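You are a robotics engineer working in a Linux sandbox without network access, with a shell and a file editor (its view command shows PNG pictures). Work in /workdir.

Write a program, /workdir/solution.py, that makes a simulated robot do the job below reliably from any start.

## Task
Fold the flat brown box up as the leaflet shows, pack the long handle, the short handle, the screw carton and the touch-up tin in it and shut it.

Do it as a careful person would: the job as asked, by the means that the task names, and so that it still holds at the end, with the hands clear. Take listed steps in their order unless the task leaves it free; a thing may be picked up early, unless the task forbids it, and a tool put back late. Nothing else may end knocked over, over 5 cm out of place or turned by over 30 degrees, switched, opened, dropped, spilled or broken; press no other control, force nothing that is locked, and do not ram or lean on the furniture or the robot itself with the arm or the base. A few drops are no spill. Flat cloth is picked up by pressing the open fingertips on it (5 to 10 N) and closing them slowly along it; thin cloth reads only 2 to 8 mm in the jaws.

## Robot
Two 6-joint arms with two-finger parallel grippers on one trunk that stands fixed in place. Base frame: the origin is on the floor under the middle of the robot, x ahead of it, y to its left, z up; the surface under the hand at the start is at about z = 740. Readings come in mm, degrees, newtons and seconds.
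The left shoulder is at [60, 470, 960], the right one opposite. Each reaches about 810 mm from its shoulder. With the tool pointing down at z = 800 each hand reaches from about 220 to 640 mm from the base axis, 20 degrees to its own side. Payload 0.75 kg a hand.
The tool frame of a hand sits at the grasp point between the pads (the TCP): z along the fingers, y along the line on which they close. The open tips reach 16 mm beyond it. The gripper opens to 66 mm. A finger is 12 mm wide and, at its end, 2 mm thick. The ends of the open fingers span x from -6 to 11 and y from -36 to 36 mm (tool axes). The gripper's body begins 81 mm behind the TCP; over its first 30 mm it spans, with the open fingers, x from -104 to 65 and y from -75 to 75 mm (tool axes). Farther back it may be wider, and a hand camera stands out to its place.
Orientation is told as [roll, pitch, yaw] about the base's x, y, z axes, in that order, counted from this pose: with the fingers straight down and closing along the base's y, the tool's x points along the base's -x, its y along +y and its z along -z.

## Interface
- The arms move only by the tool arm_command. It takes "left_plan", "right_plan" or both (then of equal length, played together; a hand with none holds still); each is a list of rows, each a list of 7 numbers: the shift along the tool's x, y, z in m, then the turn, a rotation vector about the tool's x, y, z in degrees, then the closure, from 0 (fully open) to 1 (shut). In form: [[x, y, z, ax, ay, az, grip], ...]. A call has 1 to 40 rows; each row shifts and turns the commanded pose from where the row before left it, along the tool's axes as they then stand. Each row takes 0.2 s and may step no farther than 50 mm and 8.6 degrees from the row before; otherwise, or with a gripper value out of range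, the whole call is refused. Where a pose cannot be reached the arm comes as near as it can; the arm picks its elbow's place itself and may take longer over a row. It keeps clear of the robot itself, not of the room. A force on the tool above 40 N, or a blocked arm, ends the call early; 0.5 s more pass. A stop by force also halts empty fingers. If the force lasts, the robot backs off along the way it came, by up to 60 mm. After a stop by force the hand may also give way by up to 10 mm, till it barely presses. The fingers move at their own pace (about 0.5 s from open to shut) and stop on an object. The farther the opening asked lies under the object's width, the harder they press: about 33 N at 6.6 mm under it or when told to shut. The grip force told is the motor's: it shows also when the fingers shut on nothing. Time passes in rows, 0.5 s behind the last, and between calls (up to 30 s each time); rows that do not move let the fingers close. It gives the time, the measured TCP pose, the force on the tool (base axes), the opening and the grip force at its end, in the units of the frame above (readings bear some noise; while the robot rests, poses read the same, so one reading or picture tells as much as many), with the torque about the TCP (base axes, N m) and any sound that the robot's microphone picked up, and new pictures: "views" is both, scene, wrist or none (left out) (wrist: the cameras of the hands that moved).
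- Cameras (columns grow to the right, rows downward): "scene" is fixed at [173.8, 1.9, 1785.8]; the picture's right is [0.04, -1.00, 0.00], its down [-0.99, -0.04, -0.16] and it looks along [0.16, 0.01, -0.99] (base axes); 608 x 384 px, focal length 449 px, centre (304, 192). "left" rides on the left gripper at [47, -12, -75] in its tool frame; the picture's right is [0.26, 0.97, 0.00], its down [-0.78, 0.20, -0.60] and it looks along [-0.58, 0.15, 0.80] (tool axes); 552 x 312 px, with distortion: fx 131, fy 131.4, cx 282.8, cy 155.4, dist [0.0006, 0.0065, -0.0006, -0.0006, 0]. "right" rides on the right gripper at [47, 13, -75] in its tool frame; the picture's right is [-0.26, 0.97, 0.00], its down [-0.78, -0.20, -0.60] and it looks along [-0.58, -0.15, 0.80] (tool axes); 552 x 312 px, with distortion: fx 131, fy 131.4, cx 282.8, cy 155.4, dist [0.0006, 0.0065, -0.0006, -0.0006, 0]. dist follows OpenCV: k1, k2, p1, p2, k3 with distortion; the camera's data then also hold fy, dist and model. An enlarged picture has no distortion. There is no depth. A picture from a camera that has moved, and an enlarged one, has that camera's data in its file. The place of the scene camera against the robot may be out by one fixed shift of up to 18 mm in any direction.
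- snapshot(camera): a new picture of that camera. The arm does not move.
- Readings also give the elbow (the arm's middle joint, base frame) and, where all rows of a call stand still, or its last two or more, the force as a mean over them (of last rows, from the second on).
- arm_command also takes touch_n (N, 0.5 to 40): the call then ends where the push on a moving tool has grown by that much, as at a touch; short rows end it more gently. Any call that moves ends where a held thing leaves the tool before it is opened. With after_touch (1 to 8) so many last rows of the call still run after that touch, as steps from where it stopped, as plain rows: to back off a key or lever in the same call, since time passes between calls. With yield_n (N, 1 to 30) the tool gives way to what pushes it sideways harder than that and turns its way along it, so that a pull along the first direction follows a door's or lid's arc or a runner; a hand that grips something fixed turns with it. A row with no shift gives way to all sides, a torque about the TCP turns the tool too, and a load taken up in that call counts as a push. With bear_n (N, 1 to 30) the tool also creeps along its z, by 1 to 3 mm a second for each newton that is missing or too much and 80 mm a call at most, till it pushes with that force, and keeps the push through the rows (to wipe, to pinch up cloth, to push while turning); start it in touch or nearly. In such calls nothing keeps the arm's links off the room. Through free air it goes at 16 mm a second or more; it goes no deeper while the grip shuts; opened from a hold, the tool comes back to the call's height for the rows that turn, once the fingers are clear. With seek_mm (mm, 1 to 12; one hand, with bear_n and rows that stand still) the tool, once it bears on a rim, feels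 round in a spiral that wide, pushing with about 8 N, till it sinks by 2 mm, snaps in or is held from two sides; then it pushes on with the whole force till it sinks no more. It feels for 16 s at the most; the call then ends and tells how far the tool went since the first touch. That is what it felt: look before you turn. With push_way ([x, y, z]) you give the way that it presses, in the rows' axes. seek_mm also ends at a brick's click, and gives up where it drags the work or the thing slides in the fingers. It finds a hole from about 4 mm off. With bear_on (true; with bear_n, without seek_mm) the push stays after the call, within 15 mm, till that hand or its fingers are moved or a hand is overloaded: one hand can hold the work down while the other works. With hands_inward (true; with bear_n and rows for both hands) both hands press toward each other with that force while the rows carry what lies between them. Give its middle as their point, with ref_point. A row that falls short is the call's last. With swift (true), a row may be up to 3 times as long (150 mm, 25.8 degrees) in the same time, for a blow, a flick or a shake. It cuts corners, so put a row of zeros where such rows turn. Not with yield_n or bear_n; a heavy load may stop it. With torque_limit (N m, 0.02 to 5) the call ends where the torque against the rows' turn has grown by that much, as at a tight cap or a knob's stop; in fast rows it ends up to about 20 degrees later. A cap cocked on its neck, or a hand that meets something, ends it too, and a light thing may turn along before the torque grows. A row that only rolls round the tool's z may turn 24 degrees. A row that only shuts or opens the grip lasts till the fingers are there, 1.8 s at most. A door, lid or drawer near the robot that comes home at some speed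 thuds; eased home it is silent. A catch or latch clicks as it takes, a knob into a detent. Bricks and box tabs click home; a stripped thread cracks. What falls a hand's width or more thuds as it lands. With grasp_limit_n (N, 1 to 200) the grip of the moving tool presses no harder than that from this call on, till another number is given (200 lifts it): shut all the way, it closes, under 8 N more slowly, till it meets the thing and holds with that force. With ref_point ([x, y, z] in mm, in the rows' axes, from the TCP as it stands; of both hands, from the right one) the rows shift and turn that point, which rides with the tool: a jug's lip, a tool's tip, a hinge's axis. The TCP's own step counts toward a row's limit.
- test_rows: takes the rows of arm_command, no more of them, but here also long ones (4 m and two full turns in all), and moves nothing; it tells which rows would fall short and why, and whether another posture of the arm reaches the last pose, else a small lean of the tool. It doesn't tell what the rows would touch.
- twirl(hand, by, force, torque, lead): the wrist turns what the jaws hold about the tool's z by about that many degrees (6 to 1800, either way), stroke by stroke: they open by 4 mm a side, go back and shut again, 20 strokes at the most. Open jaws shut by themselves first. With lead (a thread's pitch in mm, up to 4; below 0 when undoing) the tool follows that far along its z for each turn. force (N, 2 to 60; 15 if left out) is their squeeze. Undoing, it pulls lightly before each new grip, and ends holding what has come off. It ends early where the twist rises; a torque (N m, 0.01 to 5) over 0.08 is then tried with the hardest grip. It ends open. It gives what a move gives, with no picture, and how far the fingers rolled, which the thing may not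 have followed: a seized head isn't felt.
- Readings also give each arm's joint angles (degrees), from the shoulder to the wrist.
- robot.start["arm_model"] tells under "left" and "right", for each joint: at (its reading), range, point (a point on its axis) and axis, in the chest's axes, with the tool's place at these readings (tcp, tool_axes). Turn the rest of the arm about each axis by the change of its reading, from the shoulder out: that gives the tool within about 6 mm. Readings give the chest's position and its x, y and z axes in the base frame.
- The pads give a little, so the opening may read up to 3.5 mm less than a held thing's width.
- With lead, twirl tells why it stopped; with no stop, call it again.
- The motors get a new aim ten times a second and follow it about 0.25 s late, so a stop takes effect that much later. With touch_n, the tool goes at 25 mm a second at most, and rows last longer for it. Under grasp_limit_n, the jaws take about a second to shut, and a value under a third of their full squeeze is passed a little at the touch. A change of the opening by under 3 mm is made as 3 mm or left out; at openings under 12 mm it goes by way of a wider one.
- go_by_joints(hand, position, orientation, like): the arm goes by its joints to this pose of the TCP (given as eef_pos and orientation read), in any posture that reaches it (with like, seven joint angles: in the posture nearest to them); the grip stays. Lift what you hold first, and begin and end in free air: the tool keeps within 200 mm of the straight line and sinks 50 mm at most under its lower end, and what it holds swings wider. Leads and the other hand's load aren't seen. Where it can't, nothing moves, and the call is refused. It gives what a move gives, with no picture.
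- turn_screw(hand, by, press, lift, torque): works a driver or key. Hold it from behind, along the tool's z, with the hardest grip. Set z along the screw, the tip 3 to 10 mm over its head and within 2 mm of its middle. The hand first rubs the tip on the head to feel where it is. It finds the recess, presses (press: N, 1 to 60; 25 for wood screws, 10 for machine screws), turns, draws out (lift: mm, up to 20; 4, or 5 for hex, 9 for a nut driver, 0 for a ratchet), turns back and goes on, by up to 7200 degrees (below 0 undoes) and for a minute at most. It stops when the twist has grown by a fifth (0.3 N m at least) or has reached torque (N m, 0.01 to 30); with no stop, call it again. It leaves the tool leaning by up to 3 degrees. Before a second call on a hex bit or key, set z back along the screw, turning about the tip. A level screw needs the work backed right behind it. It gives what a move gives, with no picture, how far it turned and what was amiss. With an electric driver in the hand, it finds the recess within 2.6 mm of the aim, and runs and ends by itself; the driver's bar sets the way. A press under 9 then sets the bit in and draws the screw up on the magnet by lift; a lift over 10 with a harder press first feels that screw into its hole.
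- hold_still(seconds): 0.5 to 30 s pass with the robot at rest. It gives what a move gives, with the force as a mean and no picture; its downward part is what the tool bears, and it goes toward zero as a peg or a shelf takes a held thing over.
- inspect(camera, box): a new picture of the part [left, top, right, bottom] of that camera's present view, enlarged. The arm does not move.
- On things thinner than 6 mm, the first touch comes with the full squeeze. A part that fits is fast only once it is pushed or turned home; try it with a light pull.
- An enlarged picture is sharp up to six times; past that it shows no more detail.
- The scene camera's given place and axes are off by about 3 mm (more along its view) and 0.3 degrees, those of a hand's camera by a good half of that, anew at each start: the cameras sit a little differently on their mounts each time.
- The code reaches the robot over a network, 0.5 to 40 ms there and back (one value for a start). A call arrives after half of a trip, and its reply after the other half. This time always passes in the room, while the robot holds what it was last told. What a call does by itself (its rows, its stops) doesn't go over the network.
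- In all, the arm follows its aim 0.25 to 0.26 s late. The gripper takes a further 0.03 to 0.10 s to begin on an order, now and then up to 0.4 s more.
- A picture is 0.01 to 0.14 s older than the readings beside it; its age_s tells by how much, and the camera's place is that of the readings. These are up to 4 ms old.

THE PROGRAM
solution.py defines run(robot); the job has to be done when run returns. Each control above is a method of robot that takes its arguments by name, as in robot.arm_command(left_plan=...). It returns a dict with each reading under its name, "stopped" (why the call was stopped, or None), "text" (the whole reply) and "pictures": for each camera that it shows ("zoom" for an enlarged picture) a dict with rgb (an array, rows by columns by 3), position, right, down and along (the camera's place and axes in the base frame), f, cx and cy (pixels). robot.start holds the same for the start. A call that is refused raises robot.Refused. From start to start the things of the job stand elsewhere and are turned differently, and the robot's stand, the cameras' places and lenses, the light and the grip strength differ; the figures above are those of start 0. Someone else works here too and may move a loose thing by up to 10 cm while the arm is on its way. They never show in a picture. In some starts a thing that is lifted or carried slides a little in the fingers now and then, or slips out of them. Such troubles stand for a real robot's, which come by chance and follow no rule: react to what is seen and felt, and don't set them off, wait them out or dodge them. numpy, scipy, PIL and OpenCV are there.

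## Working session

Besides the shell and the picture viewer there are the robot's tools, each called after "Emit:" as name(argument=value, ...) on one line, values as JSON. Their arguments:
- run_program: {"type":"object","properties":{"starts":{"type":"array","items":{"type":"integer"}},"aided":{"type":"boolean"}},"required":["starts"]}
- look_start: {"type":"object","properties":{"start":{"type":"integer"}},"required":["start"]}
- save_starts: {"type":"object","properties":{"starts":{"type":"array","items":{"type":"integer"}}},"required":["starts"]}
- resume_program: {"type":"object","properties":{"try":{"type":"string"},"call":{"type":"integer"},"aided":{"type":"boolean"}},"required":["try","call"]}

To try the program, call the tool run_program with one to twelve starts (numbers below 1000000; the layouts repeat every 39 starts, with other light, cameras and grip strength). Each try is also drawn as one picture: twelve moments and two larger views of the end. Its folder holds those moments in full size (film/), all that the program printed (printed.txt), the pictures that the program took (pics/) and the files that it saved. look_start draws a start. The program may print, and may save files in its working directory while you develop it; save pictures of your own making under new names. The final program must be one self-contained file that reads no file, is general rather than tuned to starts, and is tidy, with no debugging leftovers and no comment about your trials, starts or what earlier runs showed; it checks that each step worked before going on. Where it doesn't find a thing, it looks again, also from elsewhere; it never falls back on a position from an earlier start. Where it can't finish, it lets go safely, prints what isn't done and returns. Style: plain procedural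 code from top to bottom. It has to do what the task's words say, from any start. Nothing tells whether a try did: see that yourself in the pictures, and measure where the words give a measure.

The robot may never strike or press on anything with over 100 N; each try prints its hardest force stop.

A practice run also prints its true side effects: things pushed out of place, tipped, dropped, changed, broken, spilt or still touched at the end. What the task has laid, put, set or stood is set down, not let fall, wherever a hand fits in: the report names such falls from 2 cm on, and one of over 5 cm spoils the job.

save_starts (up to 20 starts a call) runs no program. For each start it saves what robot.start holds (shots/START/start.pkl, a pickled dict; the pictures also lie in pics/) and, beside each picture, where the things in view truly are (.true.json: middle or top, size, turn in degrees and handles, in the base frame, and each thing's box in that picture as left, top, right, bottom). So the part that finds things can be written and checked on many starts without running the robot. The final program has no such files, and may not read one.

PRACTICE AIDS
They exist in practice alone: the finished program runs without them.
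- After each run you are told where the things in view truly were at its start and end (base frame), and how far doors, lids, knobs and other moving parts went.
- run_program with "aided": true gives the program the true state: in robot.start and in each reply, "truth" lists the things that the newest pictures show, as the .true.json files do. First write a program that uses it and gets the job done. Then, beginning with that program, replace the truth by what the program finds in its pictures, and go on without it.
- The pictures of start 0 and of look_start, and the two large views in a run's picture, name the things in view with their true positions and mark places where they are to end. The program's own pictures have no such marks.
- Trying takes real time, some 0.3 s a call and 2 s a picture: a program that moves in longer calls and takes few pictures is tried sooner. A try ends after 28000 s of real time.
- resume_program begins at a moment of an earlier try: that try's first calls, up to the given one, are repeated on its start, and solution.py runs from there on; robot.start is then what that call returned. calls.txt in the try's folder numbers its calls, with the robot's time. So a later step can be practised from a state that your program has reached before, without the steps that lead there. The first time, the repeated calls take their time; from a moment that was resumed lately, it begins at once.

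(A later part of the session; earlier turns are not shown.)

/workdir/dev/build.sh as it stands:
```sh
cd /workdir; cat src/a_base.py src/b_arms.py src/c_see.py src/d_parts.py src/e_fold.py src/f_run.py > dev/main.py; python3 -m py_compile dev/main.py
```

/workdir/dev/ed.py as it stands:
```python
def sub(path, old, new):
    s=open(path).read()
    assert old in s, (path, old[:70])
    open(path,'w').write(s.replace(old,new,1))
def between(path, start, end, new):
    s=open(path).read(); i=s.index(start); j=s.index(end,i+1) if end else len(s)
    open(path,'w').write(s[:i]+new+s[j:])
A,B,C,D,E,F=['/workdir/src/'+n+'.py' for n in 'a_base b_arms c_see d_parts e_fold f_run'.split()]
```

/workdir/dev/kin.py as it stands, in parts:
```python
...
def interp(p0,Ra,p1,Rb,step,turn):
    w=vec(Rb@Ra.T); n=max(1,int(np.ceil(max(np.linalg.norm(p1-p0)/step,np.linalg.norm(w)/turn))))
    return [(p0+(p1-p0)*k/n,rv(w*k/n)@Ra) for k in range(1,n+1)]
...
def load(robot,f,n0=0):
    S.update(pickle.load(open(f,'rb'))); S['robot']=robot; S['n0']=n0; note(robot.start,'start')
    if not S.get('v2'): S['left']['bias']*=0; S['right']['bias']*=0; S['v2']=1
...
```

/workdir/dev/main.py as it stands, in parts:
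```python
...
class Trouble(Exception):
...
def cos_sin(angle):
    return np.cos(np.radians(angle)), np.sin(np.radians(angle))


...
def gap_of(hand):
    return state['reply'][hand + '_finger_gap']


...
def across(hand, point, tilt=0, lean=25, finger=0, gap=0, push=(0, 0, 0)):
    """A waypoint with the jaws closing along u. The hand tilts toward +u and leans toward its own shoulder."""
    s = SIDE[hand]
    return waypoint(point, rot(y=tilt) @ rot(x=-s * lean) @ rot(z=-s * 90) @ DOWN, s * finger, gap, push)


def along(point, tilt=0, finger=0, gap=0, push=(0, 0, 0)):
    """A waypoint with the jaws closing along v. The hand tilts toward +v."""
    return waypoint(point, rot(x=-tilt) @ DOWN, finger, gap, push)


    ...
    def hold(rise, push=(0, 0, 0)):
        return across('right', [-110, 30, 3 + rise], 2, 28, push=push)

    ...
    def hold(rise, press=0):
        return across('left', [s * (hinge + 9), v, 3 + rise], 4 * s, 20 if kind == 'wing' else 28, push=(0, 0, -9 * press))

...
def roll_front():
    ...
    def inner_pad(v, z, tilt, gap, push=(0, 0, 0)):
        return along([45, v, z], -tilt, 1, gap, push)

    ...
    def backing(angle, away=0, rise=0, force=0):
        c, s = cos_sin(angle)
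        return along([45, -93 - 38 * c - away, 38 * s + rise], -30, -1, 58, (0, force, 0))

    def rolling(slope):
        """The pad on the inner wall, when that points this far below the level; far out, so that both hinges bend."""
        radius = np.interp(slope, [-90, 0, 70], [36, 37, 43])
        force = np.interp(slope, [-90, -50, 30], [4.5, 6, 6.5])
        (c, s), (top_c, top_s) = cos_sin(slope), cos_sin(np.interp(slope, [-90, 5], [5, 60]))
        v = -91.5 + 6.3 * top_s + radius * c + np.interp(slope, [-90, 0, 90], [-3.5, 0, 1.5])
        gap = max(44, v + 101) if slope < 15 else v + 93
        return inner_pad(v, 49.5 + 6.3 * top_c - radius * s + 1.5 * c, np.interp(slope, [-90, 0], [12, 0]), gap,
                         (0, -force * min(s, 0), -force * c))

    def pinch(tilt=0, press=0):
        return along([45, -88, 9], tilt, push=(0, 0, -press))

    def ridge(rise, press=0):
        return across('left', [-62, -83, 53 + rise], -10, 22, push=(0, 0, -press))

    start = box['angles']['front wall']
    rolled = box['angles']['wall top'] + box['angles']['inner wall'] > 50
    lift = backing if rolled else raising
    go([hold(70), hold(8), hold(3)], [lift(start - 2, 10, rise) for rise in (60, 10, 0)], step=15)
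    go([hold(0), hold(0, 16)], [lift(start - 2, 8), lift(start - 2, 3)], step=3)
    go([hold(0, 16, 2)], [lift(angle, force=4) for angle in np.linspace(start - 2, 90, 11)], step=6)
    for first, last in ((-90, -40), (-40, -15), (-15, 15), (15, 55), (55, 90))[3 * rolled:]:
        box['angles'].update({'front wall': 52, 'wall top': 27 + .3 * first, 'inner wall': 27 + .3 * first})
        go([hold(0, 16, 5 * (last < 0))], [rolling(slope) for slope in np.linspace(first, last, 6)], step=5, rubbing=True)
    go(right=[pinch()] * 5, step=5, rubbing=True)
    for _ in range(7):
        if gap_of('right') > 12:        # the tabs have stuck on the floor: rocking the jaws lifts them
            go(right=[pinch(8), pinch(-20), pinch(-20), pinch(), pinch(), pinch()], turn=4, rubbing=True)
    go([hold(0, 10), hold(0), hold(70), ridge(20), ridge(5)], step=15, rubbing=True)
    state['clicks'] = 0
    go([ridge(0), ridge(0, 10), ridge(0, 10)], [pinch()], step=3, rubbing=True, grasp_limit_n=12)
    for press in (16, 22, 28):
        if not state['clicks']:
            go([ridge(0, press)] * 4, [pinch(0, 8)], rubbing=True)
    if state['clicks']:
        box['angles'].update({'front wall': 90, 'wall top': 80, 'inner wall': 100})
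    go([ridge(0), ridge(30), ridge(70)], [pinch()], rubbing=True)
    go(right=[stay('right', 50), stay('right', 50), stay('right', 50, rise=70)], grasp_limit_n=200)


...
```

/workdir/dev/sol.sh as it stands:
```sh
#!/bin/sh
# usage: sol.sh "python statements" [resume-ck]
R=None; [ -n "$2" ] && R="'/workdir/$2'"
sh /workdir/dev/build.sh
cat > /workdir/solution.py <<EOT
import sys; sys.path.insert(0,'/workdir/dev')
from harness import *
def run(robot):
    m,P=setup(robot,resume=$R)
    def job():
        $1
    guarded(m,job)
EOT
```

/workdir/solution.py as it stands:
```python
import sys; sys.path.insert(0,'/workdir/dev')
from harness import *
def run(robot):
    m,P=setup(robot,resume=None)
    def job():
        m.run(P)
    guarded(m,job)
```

```bash
cd /workdir && python3 dev/sum.py 067
```

```text
== 067_start5
  blank[388.5 160.0 -10.7] 1.00; 23:cal True err[2.9 4.7 0.5]; 28:survey long [369 -73]err[6 7 0] short[408 -170]err[8 8 1] screw[577 5]err[4 7 2] touch[552 -132]err[6 11 0]; 32: long [6 6 1]; 42: short[6 6 1]; 51: screw[5 9 1]; 60: touch[8 9 0]; 69:move_part ; 77:slide_blan @397,39,-1; 95:cal True err[3.4 4.8 0.2]; 99:photograph ; 107:crease_nea nS11/11; 121:fold_over nS84/86@403,45,-4; 129:crease_sid fS26/30; 143:fold_over fS88/88@414,45,-4; 151:slide_blan @400,32,-1; 160:fold_ear nfe87/86 ffe-34/26 fbe-34/16; 169:fold_ear ffe86/84; 178:fold_ear nbe85/88; 187:fold_ear fbe86/88; 195:crease_fro F20/27; 
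  #! 202 roll_front  L[-17 44 21]e[1 -0 0]F[-1 2 7]g0 R[48 -77 31]e[-0 0 -4]F[-2 -2 1]g31 I=51 ffe=90 stopped in row 10 (right hand): the held thing left the tool
  226:roll_front F89/90 T92/44 I87/44@403,23,-2; 234:pinch_back nbe96/93; 242:pinch_back fbe96/93; 248:carry_tray @398,-48,0; 256:crease_sid nW20/16; 270:fold_over nW98/100@401,-49,0; 278:crease_sid fW20/22; 292:fold_over nW92/96 fW98/99@402,-49,0; 302:fold_flap P67/67; 309:seat_front T89/27@404,-49,-0; 314:survey long [7 8 0] short[6 8 1] screw[8 8 0] touch[7 8 0]; 318: long [7 4 0]; 328: short[6 6 1]; 337: screw[8 5 -0]; 346: touch[8 6 0]; 356:pack_parts ; 365:crease_lid B0/22 L-1/0; 382:tuck_flap B89/88 L93/90 P87/88@405,-55,-1; 
  #! The box is folded, packed and shut.
 
== 067_start8
  blank[412.0 215.0 26.2] 1.00; 23:cal True err[-1.6 -2.7 -0.4]; 28:survey long [366 -107]err[-2 1 -1] short[388 -304]err[-3 2 -0] screw[543 -48]err[-2 2 -0] touch[654 -136]err[-5 1 0]; 32: long [-5 -1 -1]; 41: screw[-3 -1 1]; 50:move_part ; 58:slide_blan @406,44,2; 76:cal True err[-5.4 0.6 -0.2]; 80:photograph ; 88:crease_nea nS10/15; 102:fold_over nS84/87@406,51,0; 110:crease_sid fS25/32; 124:fold_over fS84/85@414,54,-0; 132:slide_blan @398,31,0; 141:fold_ear nfe86/86; 150:fold_ear ffe81/86; 159:fold_ear nbe86/88; 168:fold_ear fbe82/85; 176:crease_fro F21/23; 203:roll_front F51/51 T45/52 I64/44@397,34,-0; 
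  #! 207 roll_front  L[-18 46 21]e[-0 1 1]F[-0 0 5]g0 R[48 -77 36]e[0 -0 1]F[-4 -3 -1]g32 F=88 nS=86 T=51 nfe=89 I=94 ffe=89 stopped in row 14 (right hand): the held thing left the tool
  222:roll_front F90/88 T81/80 I98/100@404,33,-0; 230:pinch_back nbe96/93; 238:pinch_back fbe94/102; 244:carry_tray @398,-48,0; 252:crease_sid nW19/22; 266:fold_over nW98/102@400,-52,0; 274:crease_sid fW22/21; 288:fold_over nW92/97 fW98/99@406,-51,0; 298:fold_flap P67/68; 305:seat_front T87/73@407,-52,1; 310:survey long [-3 4 -1] short[-4 4 -0] screw[-2 4 1] touch[-6 3 0]; 314: long [-4 2 -1]; 324: short[-4 1 0]; 334: screw[-3 2 0]; 343: touch[-4 3 0]; 352: touch[-5 2 0]; 362:pack_parts ; 371:crease_lid B0/22 L-1/1; 388:tuck_flap B88/87 L92/90 P88/88@406,-60,0; 
  #! The box is folded, packed and shut.
 
== 067_start10
  blank[285.8 113.2 -20.4] 1.00; 23:cal True err[4.5 -3.8 0.2]; 32:survey long None short[379 -160]err[4 -1 -1] screw[523 -173]err[3 -4 0] touch[375 -317]err[4 -2 0]; 
  #! Moving the long handle: the long handle was not found
  36:survey ; 45:survey long None short[5 -2 -1] screw[3 -4 -0] touch[4 -2 0]; 
  #! Moving the long handle: the long handle was not found
  49:survey ; 58:survey long None short[5 -2 -1] screw[3 -4 0] touch[4 -2 0]; 
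  #! Moving the long handle: the long handle was not found
  62:survey ; 69:survey long [3 -3 1] short[5 -2 -1] screw[3 -4 -0] touch[4 -2 0]; 74: long [2 -4 0]; 83: short[4 -3 -0]; 93: screw[4 -4 1]; 103:move_part ; 111:slide_blan @368,42,-2; 129:cal True err[3.0 0.2 0.3]; 133:photograph ; 141:slide_blan @374,33,1; 149:crease_nea nS10/12; 157:slide_blan @376,32,2; 171:fold_over nS84/85@380,37,-0; 179:slide_blan @376,30,2; 187:crease_sid fS25/19; 195:slide_blan @376,30,2; 209:fold_over fS84/87@384,32,2; 217:slide_blan @375,30,2; 226:fold_ear nfe85/87; 235:fold_ear ffe83/87; 
  #! 236 fold_ear  L[-111 133 38]e[-0 3 9]F[0 0 2]g66 R[38 -12 21]e[-0 1 1]F[-6 -7 4]g0  left hand out of reach, approached as far as the arm can: row 23 (row 23: the arm would meet the robot's body; short by 10.0 mm and 0.0 degrees
  
  #! fold_ear: a pose was out of reach
  251: ; 
  #! 252 fold_ear  L[-110 132 33]e[1 2 5]F[-2 3 3]g66 R[39 -13 20]e[1 -0 0]F[-4 -5 3]g0  left hand out of reach, approached as far as the arm can: row 23 (row 23: the arm would meet the robot's body; short by 5.0 mm and 0.0 degrees)
  
  #! fold_ear: a pose was out of reach
  267: ; 
  #! 268 fold_ear  L[-109 131 34]e[1 1 6]F[0 2 2]g66 R[38 -13 20]e[-0 -0 0]F[-8 -7 3]g0  left hand out of reach, approached as far as the arm can: row 23 (row 23: the arm would meet the robot's body; short by 5.0 mm and 0.0 degrees)
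  
  #! fold_ear: a pose was out of reach
  283: ; 
  #! Stopped: the near back ear stays at -10 degrees. Not done: folding the ears in, rolling the front wall over, folding the wings up, folding the flap up, packing the parts, shutting the lid.
 
== 067_start18
  blank[293.2 159.0 -10.5] 0.99; 23:cal True err[2.1 1.9 0.4]; 28:survey long [271 -122]err[4 3 0] short[296 -322]err[6 4 0] screw[497 -240]err[8 3 3] touch[495 -166]err[5 5 0]; 32: long [4 3 1]; 41: touch[6 1 0]; 50:move_part ; 58:slide_blan @350,46,-1; 66:slide_blan @378,32,7; 84:cal True err[1.5 1.4 0.2]; 88:photograph ; 
  #! 91 crease_near_side  L[13 29 190]e[-7 -2 -12]F[-5 6 -1]g66 R[-109 28 20]e[1 -2 -1]F[1 1 6]g0 nS=3 stopped in row 29 (right hand): the force on the tool passed its limit at 40 N
  
  #! raise_panel: stopped in row 29 (right hand): the force on the tool passed its limit at 40 N
  105:crease_nea nS10/13; 119:fold_over nS84/86@382,33,5; 127:slide_blan @387,30,8; 135:crease_sid fS25/34; 143:slide_blan @387,30,9; 157:fold_over fS83/84@393,33,9; 165:slide_blan @388,30,9; 173:slide_blan @388,30,9; 182:fold_ear nfe87/82; 190:slide_blan @388,29,9; 198:slide_blan @388,28,9; 206:slide_blan @388,29,9; 215:fold_ear nfe86/76 ffe82/87; 223:slide_blan @388,29,9; 
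  #! 224 fold_ear  L[-111 133 45]e[0 3 16]F[1 -1 2]g66 R[37 -14 22]e[-1 -1 2]F[-7 -5 4]g0  left hand out of reach, approached as far as the arm can: row 23 (row 23: the arm would meet the robot's body; short by 4.0 mm and 0.0 degree
  
  #! fold_ear: a pose was out of reach
  239: ; 
  #! 240 fold_ear  L[-111 132 44]e[0 2 16]F[1 -1 2]g66 R[38 -12 20]e[0 1 0]F[-9 -9 3]g0  left hand out of reach, approached as far as the arm can: row 24 (row 24: the arm would meet the robot's body; short by 13.0 mm and 1.0 degrees
  
  #! fold_ear: a pose was out of reach
  255: ; 
  #! 256 fold_ear  L[-111 131 44]e[0 1 15]F[0 -1 2]g66 R[37 -12 20]e[-1 1 -0]F[-8 -9 3]g0  left hand out of reach, approached as far as the arm can: row 24 (row 24: the arm would meet the robot's body; short by 14.0 mm and 1.0 degre
  
  #! fold_ear: a pose was out of reach
  271: ; 
  #! Stopped: the near back ear stays at -11 degrees. Not done: folding the ears in, rolling the front wall over, folding the wings up, folding the flap up, packing the parts, shutting the lid.
 
== 067_start30
  blank[285.2 55.8 13.7] 1.00; 23:cal True err[-2.2 -3.3 -0.8]; 28:survey long [267 -246]err[-6 -2 -1] short[230 -408]err[-8 -2 0] screw[534 -196]err[-4 -5 2] touch[421 -282]err[-5 -4 0]; 32:survey ; 40:slide_blan @366,28,-5; 48:slide_blan @370,29,-7; 66:cal True err[-4.1 -1.6 -0.8]; 70:photograph ; 78:crease_nea nS10/14; 92:fold_over nS84/85@375,36,-8; 100:slide_blan @372,31,-8; 108:crease_sid fS25/28; 116:slide_blan @373,30,-8; 130:fold_over fS84/86@380,32,-8; 138:slide_blan @372,30,-8; 
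  #! 139 fold_ear  L[36 14 20]e[-2 1 0]F[-8 8 4]g0 R[-109 -131 65]e[2 -1 36]F[0 2 4]g66  right hand out of reach, approached as far as the arm can: row 25 (row 25: the arm would meet the robot's body; short by 6.0 mm and 0.0 degrees
  
  #! fold_ear: a pose was out of reach
  154: ; 
  #! 155 fold_ear  L[36 15 21]e[-2 2 1]F[-5 6 3]g0 R[-111 -130 71]e[-0 0 42]F[0 2 3]g66  right hand out of reach, approached as far as the arm can: row 25 (row 25: the arm would meet the robot's body; short by 13.0 mm and 0.0 degree
  
  #! fold_ear: a pose was out of reach
  170: ; 
  #! 171 fold_ear  L[37 13 21]e[-1 0 1]F[-7 7 4]g0 R[-110 -131 70]e[1 -1 41]F[2 2 5]g66  right hand out of reach, approached as far as the arm can: row 25 (row 25: the arm would meet the robot's body; short by 13.0 mm and 0.0 degree
  
  #! fold_ear: a pose was out of reach
  186: ; 
  #! Stopped: the near front ear stays at -10 degrees. Not done: folding the ears in, rolling the front wall over, folding the wings up, folding the flap up, packing the parts, shutting the lid.
 
== 067_start37
  blank[258.5 201.8 -2.5] 0.95; 23:cal True err[2.1 1.7 0.3]; 28:survey long [480 -94]err[3 6 0] short[263 -176]err[3 5 0] screw[344 -259]err[4 4 0] touch[269 -88]err[3 4 0]; 32: long [1 2 0]; 41: short[1 4 0]; 
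  #! 44 move_part  l[60 190 247]e[-2 1 2]F[3 -2 2]g66 R[49 -385 62]e[-120 84 1]F[1 2 -1]g0  stopped in row 6 (right hand): the held thing left the tool
  
  #! Moving the short handle: stopped in row 6 (right hand): the held thing left the tool
  55:move_part ; 60:survey long [5 5 0] short[3 4 0] screw[4 4 1] touch[3 4 0]; 64: short[2 4 1]; 73: touch[1 3 0]; 82:move_part ; 90:slide_blan @375,52,0; 98:slide_blan @389,32,3; 106:slide_blan @390,32,3; 124:cal True err[-2.8 1.0 -0.3]; 128:photograph ; 136:crease_nea nS10/10; 144:crease_nea nS18/16; 158:fold_over nS85/86 fS5/0@395,38,3; 166:slide_blan @389,30,4; 174:crease_sid fS26/20; 182:slide_blan @390,30,4; 196:fold_over fS84/86@397,34,4; 204:slide_blan @390,30,4; 213:fold_ear nfe87/82; 222:fold_ear ffe82/83; 231:fold_ear nbe84/88; 240:fold_ear fbe83/84; 248:crease_fro F21/22; 256:slide_blan @390,28,4; 
  #! 273 roll_front  L[-45 -41 92]e[20 43 17]F[-5 9 2]g0 r[52 -84 32]e[4 4 7]F[-8 -11 7]g19  left hand out of reach, approached as far as the arm can: row 15 (row 15: the arm would meet the other arm; short by 4.0 mm and 0.0 degrees
  
  #! roll_front: a pose was out of reach
  
  #! 277 let_go  l[-47 -41 112]e[-2 -0 -10]F[-0 1 -5]g0 R[53 -82 40]e[0 2 -21]F[-12 -12 0]g39 B=2 T=77 I=60 right hand out of reach, approached as far as the arm can: row 1 (row 1: the arm would meet the other arm; short by 6.0 mm a
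  
  #! While letting go: a pose was out of reach
  288:roll_front F52/49 T55/49 I45/53@391,28,4; 
  #! 298 roll_front  L[-68 -85 83]e[-3 -1 -58]F[-1 1 -5]g0 R[49 -89 26]e[1 -1 1]F[-0 0 -3]g9  left hand out of reach, approached as far as the arm can: row 5 (row 5: the arm would meet the other arm; short by 15.0 mm and 0.0 degrees
  
  #! roll_front: a pose was out of reach
  
  #! 301 let_go  L[-67 -86 84]e[0 -1 -28]F[0 -2 -5]g0 r[49 -88 27]e[-0 0 0]F[6 6 -2]g29  left hand out of reach, approached as far as the arm can: row 1 (row 1: the arm would meet the other arm; short by 26.0 mm and 1.0 degrees)
  
  #! While letting go: a pose was out of reach
  
  #! 303 let_go  L[-66 -89 116]e[2 -3 2]F[1 -3 -4]g0 r[51 -86 64]e[2 2 7]F[-1 -1 -6]g29  left hand out of reach, approached as far as the arm can: row 3 (row 3: the arm would meet the other arm; short by 10.0 mm and 0.0 degrees)
  
  #! While letting go: a pose was out of reach
  
  #! 305 let_go  L[-65 -93 143]e[1 -4 -13]F[-0 -1 -5]g0 r[54 -82 107]e[3 4 13]F[1 -1 -6]g29  left hand out of reach, approached as far as the arm can: row 2 (row 2: the arm would meet the other arm; short by 8.0 mm and 0.0 degrees)
  
  #! While letting go: a pose was out of reach
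  313:roll_front F89/88 T86/80 I93/100@394,30,4; 321:pinch_back nbe97/93 fbe82/88; 329:pinch_back fbe96/99; 335:carry_tray @386,-46,0; 343:crease_sid nW20/22; 357:fold_over nW98/100@390,-50,0; 365:crease_sid fW22/20; 379:fold_over nW92/93 fW98/100@397,-49,-0; 385:carry_tray @388,-51,-1; 395:fold_flap P67/68; 402:seat_front @391,-52,-1; 407:survey long [-2 2 -1] short[-2 3 0] screw[-2 3 1] touch[-2 2 0]; 411: long [-2 2 -0]; 421: short[-1 2 0]; 430: screw[-2 1 -0]; 439: touch[-2 0 0]; 449:pack_parts ; 458:crease_lid B0/22 L-1/0; 475:tuck_flap B88/86 L92/93 P87/88@390,-65,-2; 
  #! The box is folded, packed and shut.
 
```

```bash
cd /workdir
python3 - <<'EOF'
import pickle,glob
for r in sorted(glob.glob('runs/067_start*')):
    D=pickle.load(open(r+'/data.pkl','rb')); last=None; o=[]
    for d in D:
        t=d['T'].get('leaflet')
        if t and (t['centre'],t['yaw'])!=last: last=(t['centre'],t['yaw']); o.append(f"{d['n']}:{t['centre'][:2]},{t['yaw']}")
    print(r[-7:],*o)
EOF
grep roll_front runs/067_start8/out.txt | head -24 | cut -c1-150; echo; grep roll_front runs/067_start5/out.txt | tail -n +8 | cut -c1-150
```

```text
start10 23:[622.0, 131.0],-89.0 149:[627.0, 130.0],-88.0 187:[639.0, 126.0],-91.0
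start18 84:[622.0, 139.0],-80.0 105:[624.0, 139.0],-80.0 135:[642.0, 136.0],-84.0
start30 23:[631.0, 95.0],-96.0 78:[638.0, 92.0],-96.0 108:[654.0, 86.0],-99.0
start37 3:[630.0, 236.0],-79.0 158:[632.0, 236.0],-79.0 174:[657.0, 233.0],-82.0
_start5 51:[809.0, 119.0],-91.0
_start8 266:[731.0, 267.0],-76.0
177 roll_front  L[-17 46 25]e[0 1 1]F[-2 1 5]g0 R[49 -205 41]e[1 -1 0]F[2 1 3]g0 
178 roll_front  L[-17 46 21]e[0 2 1]F[3 2 28]g0 R[50 -197 40]e[2 0 0]F[-7 -4 3]g0 
179 roll_front  L[-17 46 21]e[0 2 1]F[-2 6 25]g0 R[47 -115 106]e[-1 5 3]F[-6 -8 1]g44 F=85 T=8 nfe=89 I=7 ffe=88
180 roll_front  L[-18 46 21]e[-0 1 1]F[1 8 20]g0 R[46 -81 94]e[-2 4 0]F[-7 -9 5]g44 F=93 nS=83 T=34 nfe=117 I=13 fS=74 ffe=103
181 roll_front  L[-17 46 21]e[0 1 0]F[0 7 20]g0 R[46 -73 78]e[-2 4 -1]F[-5 -6 6]g48 T=59 nfe=103 fS=80 ffe=108
182 roll_front  L[-17 46 21]e[0 1 0]F[-2 1 23]g0 R[46 -69 63]e[-2 2 3]F[-12 -14 14]g44 nS=85 T=56 I=42 fS=86
183 roll_front  L[-17 46 21]e[0 1 1]F[-3 1 25]g0 R[47 -77 30]e[-1 0 -5]F[4 7 4]g33 F=88 nS=88 T=82 nfe=90 I=66 fS=88 ffe=90
184 roll_front  L[-18 45 21]e[-1 0 0]F[-1 -3 21]g0 R[44 -83 22]e[-4 5 -4]F[13 18 -3]g22 T=85 I=79
185 roll_front  l[-18 45 21]e[-0 0 0]F[-2 0 25]g0 R[45 -84 24]e[-3 4 -1]F[-3 1 -0]g20 T=83 I=82
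186 roll_front  l[-18 45 21]e[-0 1 1]F[-1 0 23]g0 R[47 -85 28]e[-1 3 3]F[-12 -12 4]g18 T=80 I=87
187 roll_front  l[-18 45 21]e[-0 1 1]F[-1 -1 24]g0 R[48 -85 27]e[0 3 2]F[-11 -11 4]g16 T=76 I=93
188 roll_front  l[-18 45 21]e[-0 1 1]F[-0 -2 23]g0 R[49 -86 26]e[1 2 1]F[-11 -13 3]g15 T=74 I=98
189 roll_front  l[-18 45 21]e[-0 1 1]F[-1 -0 23]g0 R[49 -87 26]e[1 1 1]F[-11 -12 4]g14 I=100
190 roll_front  l[-18 45 21]e[-0 0 1]F[-1 -2 24]g0 R[49 -87 27]e[1 1 2]F[-10 -13 3]g14 T=72
191 roll_front  l[-18 45 21]e[-0 0 1]F[0 -2 24]g0 R[49 -87 26]e[1 1 1]F[-12 -12 3]g14 
192 roll_front  l[-18 45 21]e[-0 0 1]F[-1 -2 24]g0 R[49 -88 25]e[1 0 0]F[-11 -12 2]g14 I=102
193 roll_front  L[-66 -84 76]e[-1 1 1]F[1 0 3]g0 r[50 -87 26]e[2 1 1]F[-4 -5 3]g12 T=70 I=104
194 roll_front  L[-66 -83 69]e[-1 2 -2]F[-1 4 15]g0 R[50 -87 26]e[2 1 1]F[-0 -1 -0]g10 I=109
195 roll_front  L[-65 -83 68]e[-0 2 -2]F[1 -0 25]g0 R[51 -87 25]e[3 1 0]F[10 9 15]g10 
196 roll_front  L[-65 -83 68]e[-0 2 -2]F[0 1 31]g0 R[51 -87 25]e[3 1 0]F[8 9 15]g10 
197 roll_front  L[-65 -83 68]e[0 2 -2]F[-1 3 38]g0 R[51 -87 25]e[3 1 0]F[7 6 15]g10 
198 roll_front  L[-65 -85 139]e[-0 -1 -1]F[-1 2 -5]g0 R[51 -87 27]e[3 1 2]F[-2 -2 -3]g9 F=90
199 roll_front  l[-66 -85 141]e[-0 -1 0]F[-0 1 -6]g0 R[50 -87 94]e[2 1 -1]F[-0 -0 -4]g50 F=51 nS=84 T=45 nfe=86 I=64 fS=85 ffe=83
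204 roll_front  L[-17 46 25]e[0 1 2]F[-1 2 3]g0 R[49 -110 58]e[1 0 1]F[1 0 4]g59 I=67

203 roll_front  L[-16 44 21]e[1 -0 -0]F[-6 5 24]g0 R[48 -77 31]e[-0 0 -4]F[-1 0 1]g31 
204 roll_front  L[-17 44 21]e[1 -1 -0]F[-3 -1 22]g0 R[44 -82 27]e[-4 7 2]F[12 19 -2]g23 I=63 nfe=90
205 roll_front  l[-17 43 21]e[1 -1 -0]F[-3 2 26]g0 R[44 -82 27]e[-4 6 2]F[-6 -1 -0]g23 
206 roll_front  l[-16 43 20]e[1 -1 -0]F[-4 3 27]g0 R[46 -83 31]e[-2 5 6]F[-12 -12 10]g21 I=67 T=94
207 roll_front  l[-16 43 20]e[1 -1 -0]F[-3 4 28]g0 R[47 -84 31]e[-1 4 6]F[-11 -10 8]g19 I=75 T=88
208 roll_front  l[-16 43 20]e[1 -1 -0]F[-3 4 27]g0 R[48 -86 29]e[-0 2 4]F[-10 -10 6]g17 I=88 T=80
209 roll_front  l[-16 43 21]e[1 -2 -0]F[-3 3 28]g0 R[48 -87 26]e[-0 1 1]F[-10 -10 4]g15 nS=88 I=97 T=74
210 roll_front  l[-16 42 21]e[1 -2 -0]F[-2 1 26]g0 R[47 -88 25]e[-1 -0 -0]F[-10 -12 3]g14 fS=89 I=100
211 roll_front  l[-16 42 21]e[1 -2 -0]F[-2 2 28]g0 R[48 -88 23]e[-0 -0 -2]F[-11 -13 3]g14 T=72
212 roll_front  l[-17 42 20]e[1 -2 -0]F[-2 1 26]g0 R[48 -91 22]e[-0 -3 -3]F[-12 -14 4]g9 F=90 T=80 heard: click, click
213 roll_front  L[-68 -84 71]e[-2 1 -5]F[0 -2 4]g0 r[47 -89 23]e[-1 -1 -2]F[-7 -7 3]g9 
214 roll_front  L[-67 -84 67]e[-2 1 -4]F[-0 2 18]g0 R[48 -89 22]e[-0 -1 -3]F[-6 -8 2]g9 
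215 roll_front  L[-67 -83 66]e[-2 1 -4]F[-0 3 21]g0 R[48 -90 22]e[-0 -2 -3]F[6 4 12]g9 I=94 T=86
216 roll_front  L[-67 -83 66]e[-2 1 -5]F[-2 5 28]g0 R[48 -90 21]e[-0 -2 -4]F[6 4 12]g9 I=90 T=90
217 roll_front  L[-67 -83 65]e[-2 2 -5]F[-2 5 36]g0 R[48 -90 21]e[-0 -2 -4]F[6 4 11]g9 I=88 T=92
218 roll_front  L[-68 -84 136]e[-3 0 -4]F[0 2 -5]g0 R[48 -88 23]e[-0 -0 -2]F[-2 -4 -1]g9 
219 roll_front  l[-67 -84 138]e[-2 0 -3]F[0 -0 -4]g0 R[46 -88 92]e[-2 0 -3]F[-0 -0 -5]g50 
```

```bash
cd /workdir && grep -E "^(# )?1(6[6-9]|7[0-4]) " runs/067_start37/out.txt | cut -c1-170; grep -E "^(# )?1(0[0-8]) " runs/067_start30/out.txt | cut -c1-170; ls runs/067_start37/film | head -20; python3 - <<'EOF'
import json,glob
print(sorted(glob.glob('/workdir/runs/067_start37/pics/*'))[:3], len(glob.glob('/workdir/runs/067_start37/pics/*')))
EOF
```

```text
# 166 look_at_box 1s [389.2 30.2 3.6] err[-6.0 0.2 -0.5]  sure 1.00
167 crease_sideways  L[112 30 23]e[-0 -0 2]F[-9 7 5]g0 R[-101 32 40]e[1 1 2]F[2 3 4]g45 
168 crease_sideways  L[112 30 21]e[0 -0 0]F[8 -4 16]g0 R[-102 31 37]e[-1 0 -1]F[0 -0 2]g2 fS=1 nS=88
169 crease_sideways  L[112 34 23]e[0 3 -1]F[8 -2 9]g0 R[4 28 191]e[-12 5 -2]F[-12 -7 2]g2 fS=52 B=20 fW=10 nS=78
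170 crease_sideways  L[113 30 91]e[1 -0 -0]F[-0 0 -5]g0 R[-102 31 106]e[-0 1 -2]F[0 -2 -6]g40 fS=26 B=3 fW=1 nS=85
171 stand_back  L[17 230 236]e[2 -0 -2]F[8 -3 -1]g66 R[-8 -172 235]e[3 1 -3]F[10 6 -1]g66 
# 174 look_at_box 1s [391.2 32.8 3.0] err[-2.7 1.5 -1.2] fS26/20 B3/0 sure 0.94
# 100 look_at_box 1s [372.0 31.2 -8.4] err[-7.3 -2.5 -0.8]  sure 0.99
101 crease_sideways  L[113 30 22]e[1 -0 1]F[-13 10 4]g0 R[-102 30 39]e[-0 -1 2]F[0 3 2]g44 
102 crease_sideways  L[113 30 21]e[2 -0 0]F[-9 8 19]g0 R[-101 30 39]e[0 -1 1]F[2 2 8]g2 nS=90
103 crease_sideways  L[114 33 23]e[2 3 -1]F[13 -7 10]g0 R[4 31 193]e[-12 3 -2]F[-19 -14 -1]g2 nS=78 fS=51 B=16 fW=8
104 crease_sideways  L[111 30 89]e[-1 -1 -2]F[-2 1 -5]g0 R[-102 31 108]e[-0 0 -0]F[-1 -1 -5]g40 nS=84 fS=25 B=1 fW=1
105 stand_back  L[-33 228 239]e[1 -0 1]F[9 -3 0]g66 R[27 -171 234]e[1 0 -3]F[7 6 -1]g64 
# 108 look_at_box 1s [374.5 31.0 -8.4] err[-7.3 -2.9 -0.8] fS25/28 sure 1.00
00_0s.png
01_39s.png
02_77s.png
03_115s.png
04_170s.png
05_239s.png
06_340s.png
07_490s.png
08_681s.png
09_797s.png
10_936s.png
11_1070s.png
['/workdir/runs/067_start37/pics/000_left.json', '/workdir/runs/067_start37/pics/000_left.png', '/workdir/runs/067_start37/pics/000_right.json'] 316
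```

```bash
cd /workdir
PYTHONPATH=dev python3 - <<'EOF'
from ed import *
between(E,'''    def rolling(slope):''','''    start = box['angles']['front wall']''','''    def rolling(slope):
        """The pad on the inner wall, when that points this far below the level.

        The jaws keep rubbing it toward its hinge. That holds the wall top up, so that the tabs pass over the floor.
        """
        radius = np.interp(slope, [-90, 0, 55, 90], [36, 38, 31, 33])
        (c, s), (top_c, top_s) = cos_sin(slope), cos_sin(np.interp(slope, [-90, -10], [5, 50]))
        v = -91.5 + 6.3 * top_s + radius * c + np.interp(slope, [-90, 0, 90], [-3.5, 0, 1.5])
        gap = max(44 * (slope < 0), v + np.interp(slope, [0, 12], [102, 92]))
        force = np.interp(slope, [-90, -50, 0, 25, 60], [4.5, 6, 6.5, 5.5, 0])
        return inner_pad(v, 49.5 + 6.3 * top_c - radius * s + 1.5 * c, np.interp(slope, [30, 70], [12, 0]), gap,
                         (0, -force * min(s, 0), -force * c))

    def pinch(tilt=0, press=0, z=14):
        return along([56, -88, z], tilt, push=(0, 0, -press))

    def ridge(rise, press=0):
        return across('left', [-72, -83, 53 + rise], -13, 22, push=(0, 0, -press))

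''')
sub(E,"along([45, v, z], -tilt, 1, gap, push)","along([56, v, z], -tilt, 1, gap, push)")
sub(E,"along([45, -93 - 38 * c","along([56, -93 - 38 * c")
sub(E,"((-90, -40), (-40, -15), (-15, 15), (15, 55), (55, 90))[3 * rolled:]","((-90, -40), (-40, -15), (-15, 0), (0, 15), (15, 30), (30, 45), (45, 60), (60, 90))[4 * rolled:]")
between(E,'''    for _ in range(7):
        if gap_of('right') > 12:''','''    if state['clicks']:
        box['angles'].update({'front wall': 90''','''    for _ in range(7):
        if gap_of('right') > 12:        # the tabs have stuck on the floor: rocking the jaws lifts them
            go(right=[pinch(5, z=6), pinch(7 - 1.3 * gap_of('right'), z=6)] + [pinch(z=6)] * 4, turn=3, rubbing=True)
    go([hold(0, 10), hold(0), hold(70), ridge(35), ridge(5)], step=15, rubbing=True)
    for press in (16, 20, 24, 27):
        if not state['clicks']:
            go([ridge(2)], [pinch(-5), pinch(), pinch(), pinch()], turn=3, rubbing=True, grasp_limit_n=200)
            go([ridge(0), ridge(0, 8), ridge(0, 8)] + [ridge(0, press)] * 4, [pinch()] * 3 + [pinch(0, 8)],
               step=3, rubbing=True, grasp_limit_n=14)
''')
sub(E,"    lift = backing if rolled else raising\n","    lift = backing if rolled else raising\n    state['clicks'] = 0\n")
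EOF
sh dev/sol.sh "P.film='scene'; m.attempt(m.roll_front,[],['front wall','wall top','inner wall'])" runs/062_start18/ck192.pkl
```

```text
(no output)
```

Emit:
resume_program(try="062_start18", call=192, aided=true)

```text
start 18: the program ran to its end; ended at 510 s after 21 calls; force stops 0; side effects: none; picture: runs/068_start18/film.png
truly, at the start (base frame, mm): flat brown box middle [304.0, 153.0, 741.0], turned -11.0 degrees; long handle middle [267.0, -125.0, 748.0], turned 8.0 degrees; flat brown box inside top [304.0, 155.0, 743.0], turned -11.0 degrees; short handle middle [291.0, -326.0, 748.0], turned 33.0 degrees; screw carton middle [489.0, -243.0, 750.0], turned 50.0 degrees; touch-up tin middle [490.0, -171.0, 751.0], turned -97.0 degrees; flat brown box front wall middle [283.0, 40.0, 741.0], turned to -0.0 degrees (shut 90.0, open 0.0); flat brown box wall top middle [277.0, 13.0, 741.0], turned to -0.0 degrees (shut 90.0, open 0.0); flat brown box inner wall middle [272.0, -14.0, 741.0], turned to 0.0 degrees (shut 90.0, open 0.0); flat brown box left front ear middle [159.0, 61.0, 741.0], turned to -0.0 degrees (shut 90.0, open 0.0); flat brown box right front ear middle [406.0, 14.0, 741.0], turned to -0.0 degrees (shut 90.0, open 0.0); flat brown box left side middle [181.0, 177.0, 741.0], turned to 0.0 degrees (shut 90.0, open 0.0); flat brown box right side middle [428.0, 130.0, 741.0], turned to 0.0 degrees (shut 90.0, open 0.0); flat brown box back wall middle [326.0, 267.0, 741.0], turned to -0.0 degrees (shut 90.0, open 0.0); flat brown box left back ear middle [202.0, 290.0, 741.0], turned to 0.0 degrees (shut 90.0, open 0.0); flat brown box right back ear middle [449.0, 243.0, 741.0], turned to 0.0 degrees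 (shut 90.0, open 0.0)
truly, at the end (base frame, mm): flat brown box middle [407.0, 31.0, 741.0], turned 0.0 degrees; long handle middle [417.0, -284.0, 748.0], turned 135.0 degrees; flat brown box inside top [407.0, 33.0, 743.0], turned 0.0 degrees; short handle middle [291.0, -326.0, 748.0], turned 33.0 degrees; screw carton middle [489.0, -243.0, 750.0], turned 50.0 degrees; touch-up tin middle [312.0, -234.0, 751.0], turned 173.0 degrees; flat brown box wall top middle [407.0, -57.0, 790.0], turned to 80.9 degrees (shut 90.0, open 0.0); flat brown box front wall middle [407.0, -60.0, 766.0], turned to 89.5 degrees (shut 90.0, open 0.0); flat brown box inner wall middle [407.0, -53.0, 767.0], turned to 98.2 degrees (shut 90.0, open 0.0); flat brown box lid middle [407.0, 258.0, 747.0], turned to -0.6 degrees (shut 90.0, open 0.0); flat brown box left front ear middle [335.0, -57.0, 766.0], turned to 89.6 degrees (shut 90.0, open 0.0); flat brown box right front ear middle [480.0, -57.0, 766.0], turned to 89.6 degrees (shut 90.0, open 0.0); flat brown box lid flap middle [407.0, 364.0, 750.0], turned to 0.0 degrees (shut 90.0, open 0.0); flat brown box left lid wing middle [292.0, 261.0, 747.0], turned to 1.3 degrees (shut 90.0, open 0.0); flat brown box right lid wing middle [523.0, 261.0, 747.0], turned to 1.0 degrees (shut 90.0, open 0.0); flat brown box left back ear middle [332.0, 126.0, 766.0], turned to 77.2 degrees (shut 90.0, open 0.0)
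truly, parts that move: flat brown box front wall turns from 90 (shut) to 0 (open) degrees: -0 at the start, -0 to 91.5 on the way, 89.5 at the end; flat brown box wall top turns from 90 (shut) to 0 (open) degrees: -0 at the start, -0 to 82.4 on the way, 80.9 at the end; flat brown box inner wall turns from 90 (shut) to 0 (open) degrees: 0 at the start, 0 to 120.2 on the way, 98.2 at the end; flat brown box left front ear turns from 90 (shut) to 0 (open) degrees: -0 at the start, -0 to 104.2 on the way, 89.6 at the end; flat brown box right front ear turns from 90 (shut) to 0 (open) degrees: -0 at the start, -0 to 97.6 on the way, 89.6 at the end; flat brown box left side turns from 90 (shut) to 0 (open) degrees: 0 at the start, 0 to 88.9 on the way, 88.9 at the end; flat brown box right side turns from 90 (shut) to 0 (open) degrees: 0 at the start, 0 to 88.9 on the way, 88.9 at the end; flat brown box back wall turns from 90 (shut) to 0 (open) degrees: -0 at the start, -0 to 2.9 on the way, 2.6 at the end
```

```bash
cd /workdir && cat > dev/rl.sh <<'EOF'
grep -v -E 'stand_back|swing' /workdir/runs/$1_start*/out.txt | sed -E 's/ (nfe|ffe|nS|fS|nbe|fbe|B)=-?[0-9]+//g; s/roll_front//; s/; the commanded.*//; s/ [Ll]\[-1[0-9] [0-9]+ 2[0-9]\]e[^]]*\]F[^]]*\]g0//' | cut -c1-170
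EOF
sh dev/rl.sh 068
```

```text
193   R[59 -207 33]e[-0 -1 -0]F[2 2 4]g0 F=16
194   R[57 -200 32]e[-2 -1 -1]F[-7 -4 2]g0 
195   R[57 -115 106]e[-2 5 3]F[-10 -10 2]g44 F=86 T=8 I=7
196   R[55 -84 90]e[-4 2 -1]F[-8 -10 5]g44 F=92 T=36 I=13
197   R[55 -78 73]e[-4 1 -3]F[-7 -8 6]g51 T=42 I=34
198   R[56 -76 61]e[-3 2 -4]F[-2 0 7]g51 T=56
199   R[56 -75 57]e[-3 -1 0]F[-5 -6 13]g42 T=59 I=40
200   R[57 -78 52]e[-2 -1 2]F[1 -0 12]g37 T=56 I=56
201   R[57 -80 50]e[-2 -0 4]F[-15 -13 10]g30 T=53 I=72
202   R[58 -81 49]e[-1 0 6]F[-16 -17 10]g23 I=87
203   R[58 -85 48]e[-1 4 11]F[8 10 5]g17 F=89 I=104
204   R[59 -87 45]e[0 1 15]F[-11 -10 16]g9 T=57 I=120
205   L[-77 -80 74]e[-1 4 -1]F[1 -1 2]g0 r[60 -87 44]e[1 1 14]F[-8 -8 14]g8 T=59
206   L[-77 -80 71]e[-1 4 -2]F[1 -2 4]g0 R[61 -86 45]e[2 2 15]F[-11 -12 12]g8 
207   L[-77 -79 66]e[-1 5 -4]F[2 -1 24]g0 R[61 -86 42]e[2 2 12]F[-9 -9 19]g9 T=82 I=98 heard: click, click
208   L[-80 -80 141]e[-4 4 0]F[-1 1 -4]g0 R[61 -85 42]e[2 3 12]F[-9 -8 -1]g9 
209   l[-80 -80 142]e[-4 4 1]F[-1 0 -6]g0 R[58 -89 101]e[-1 -1 1]F[-0 -1 -5]g50 
# 213 look_at_box 2s [410.8 34.9 -0.2] err[1.8 3.3 -0.0] nS89/92 fS89/91 F90/87 T81/80 I98/100 nfe90/76 ffe90/86 nbe77/93 fbe97/107 sure 0.96
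```

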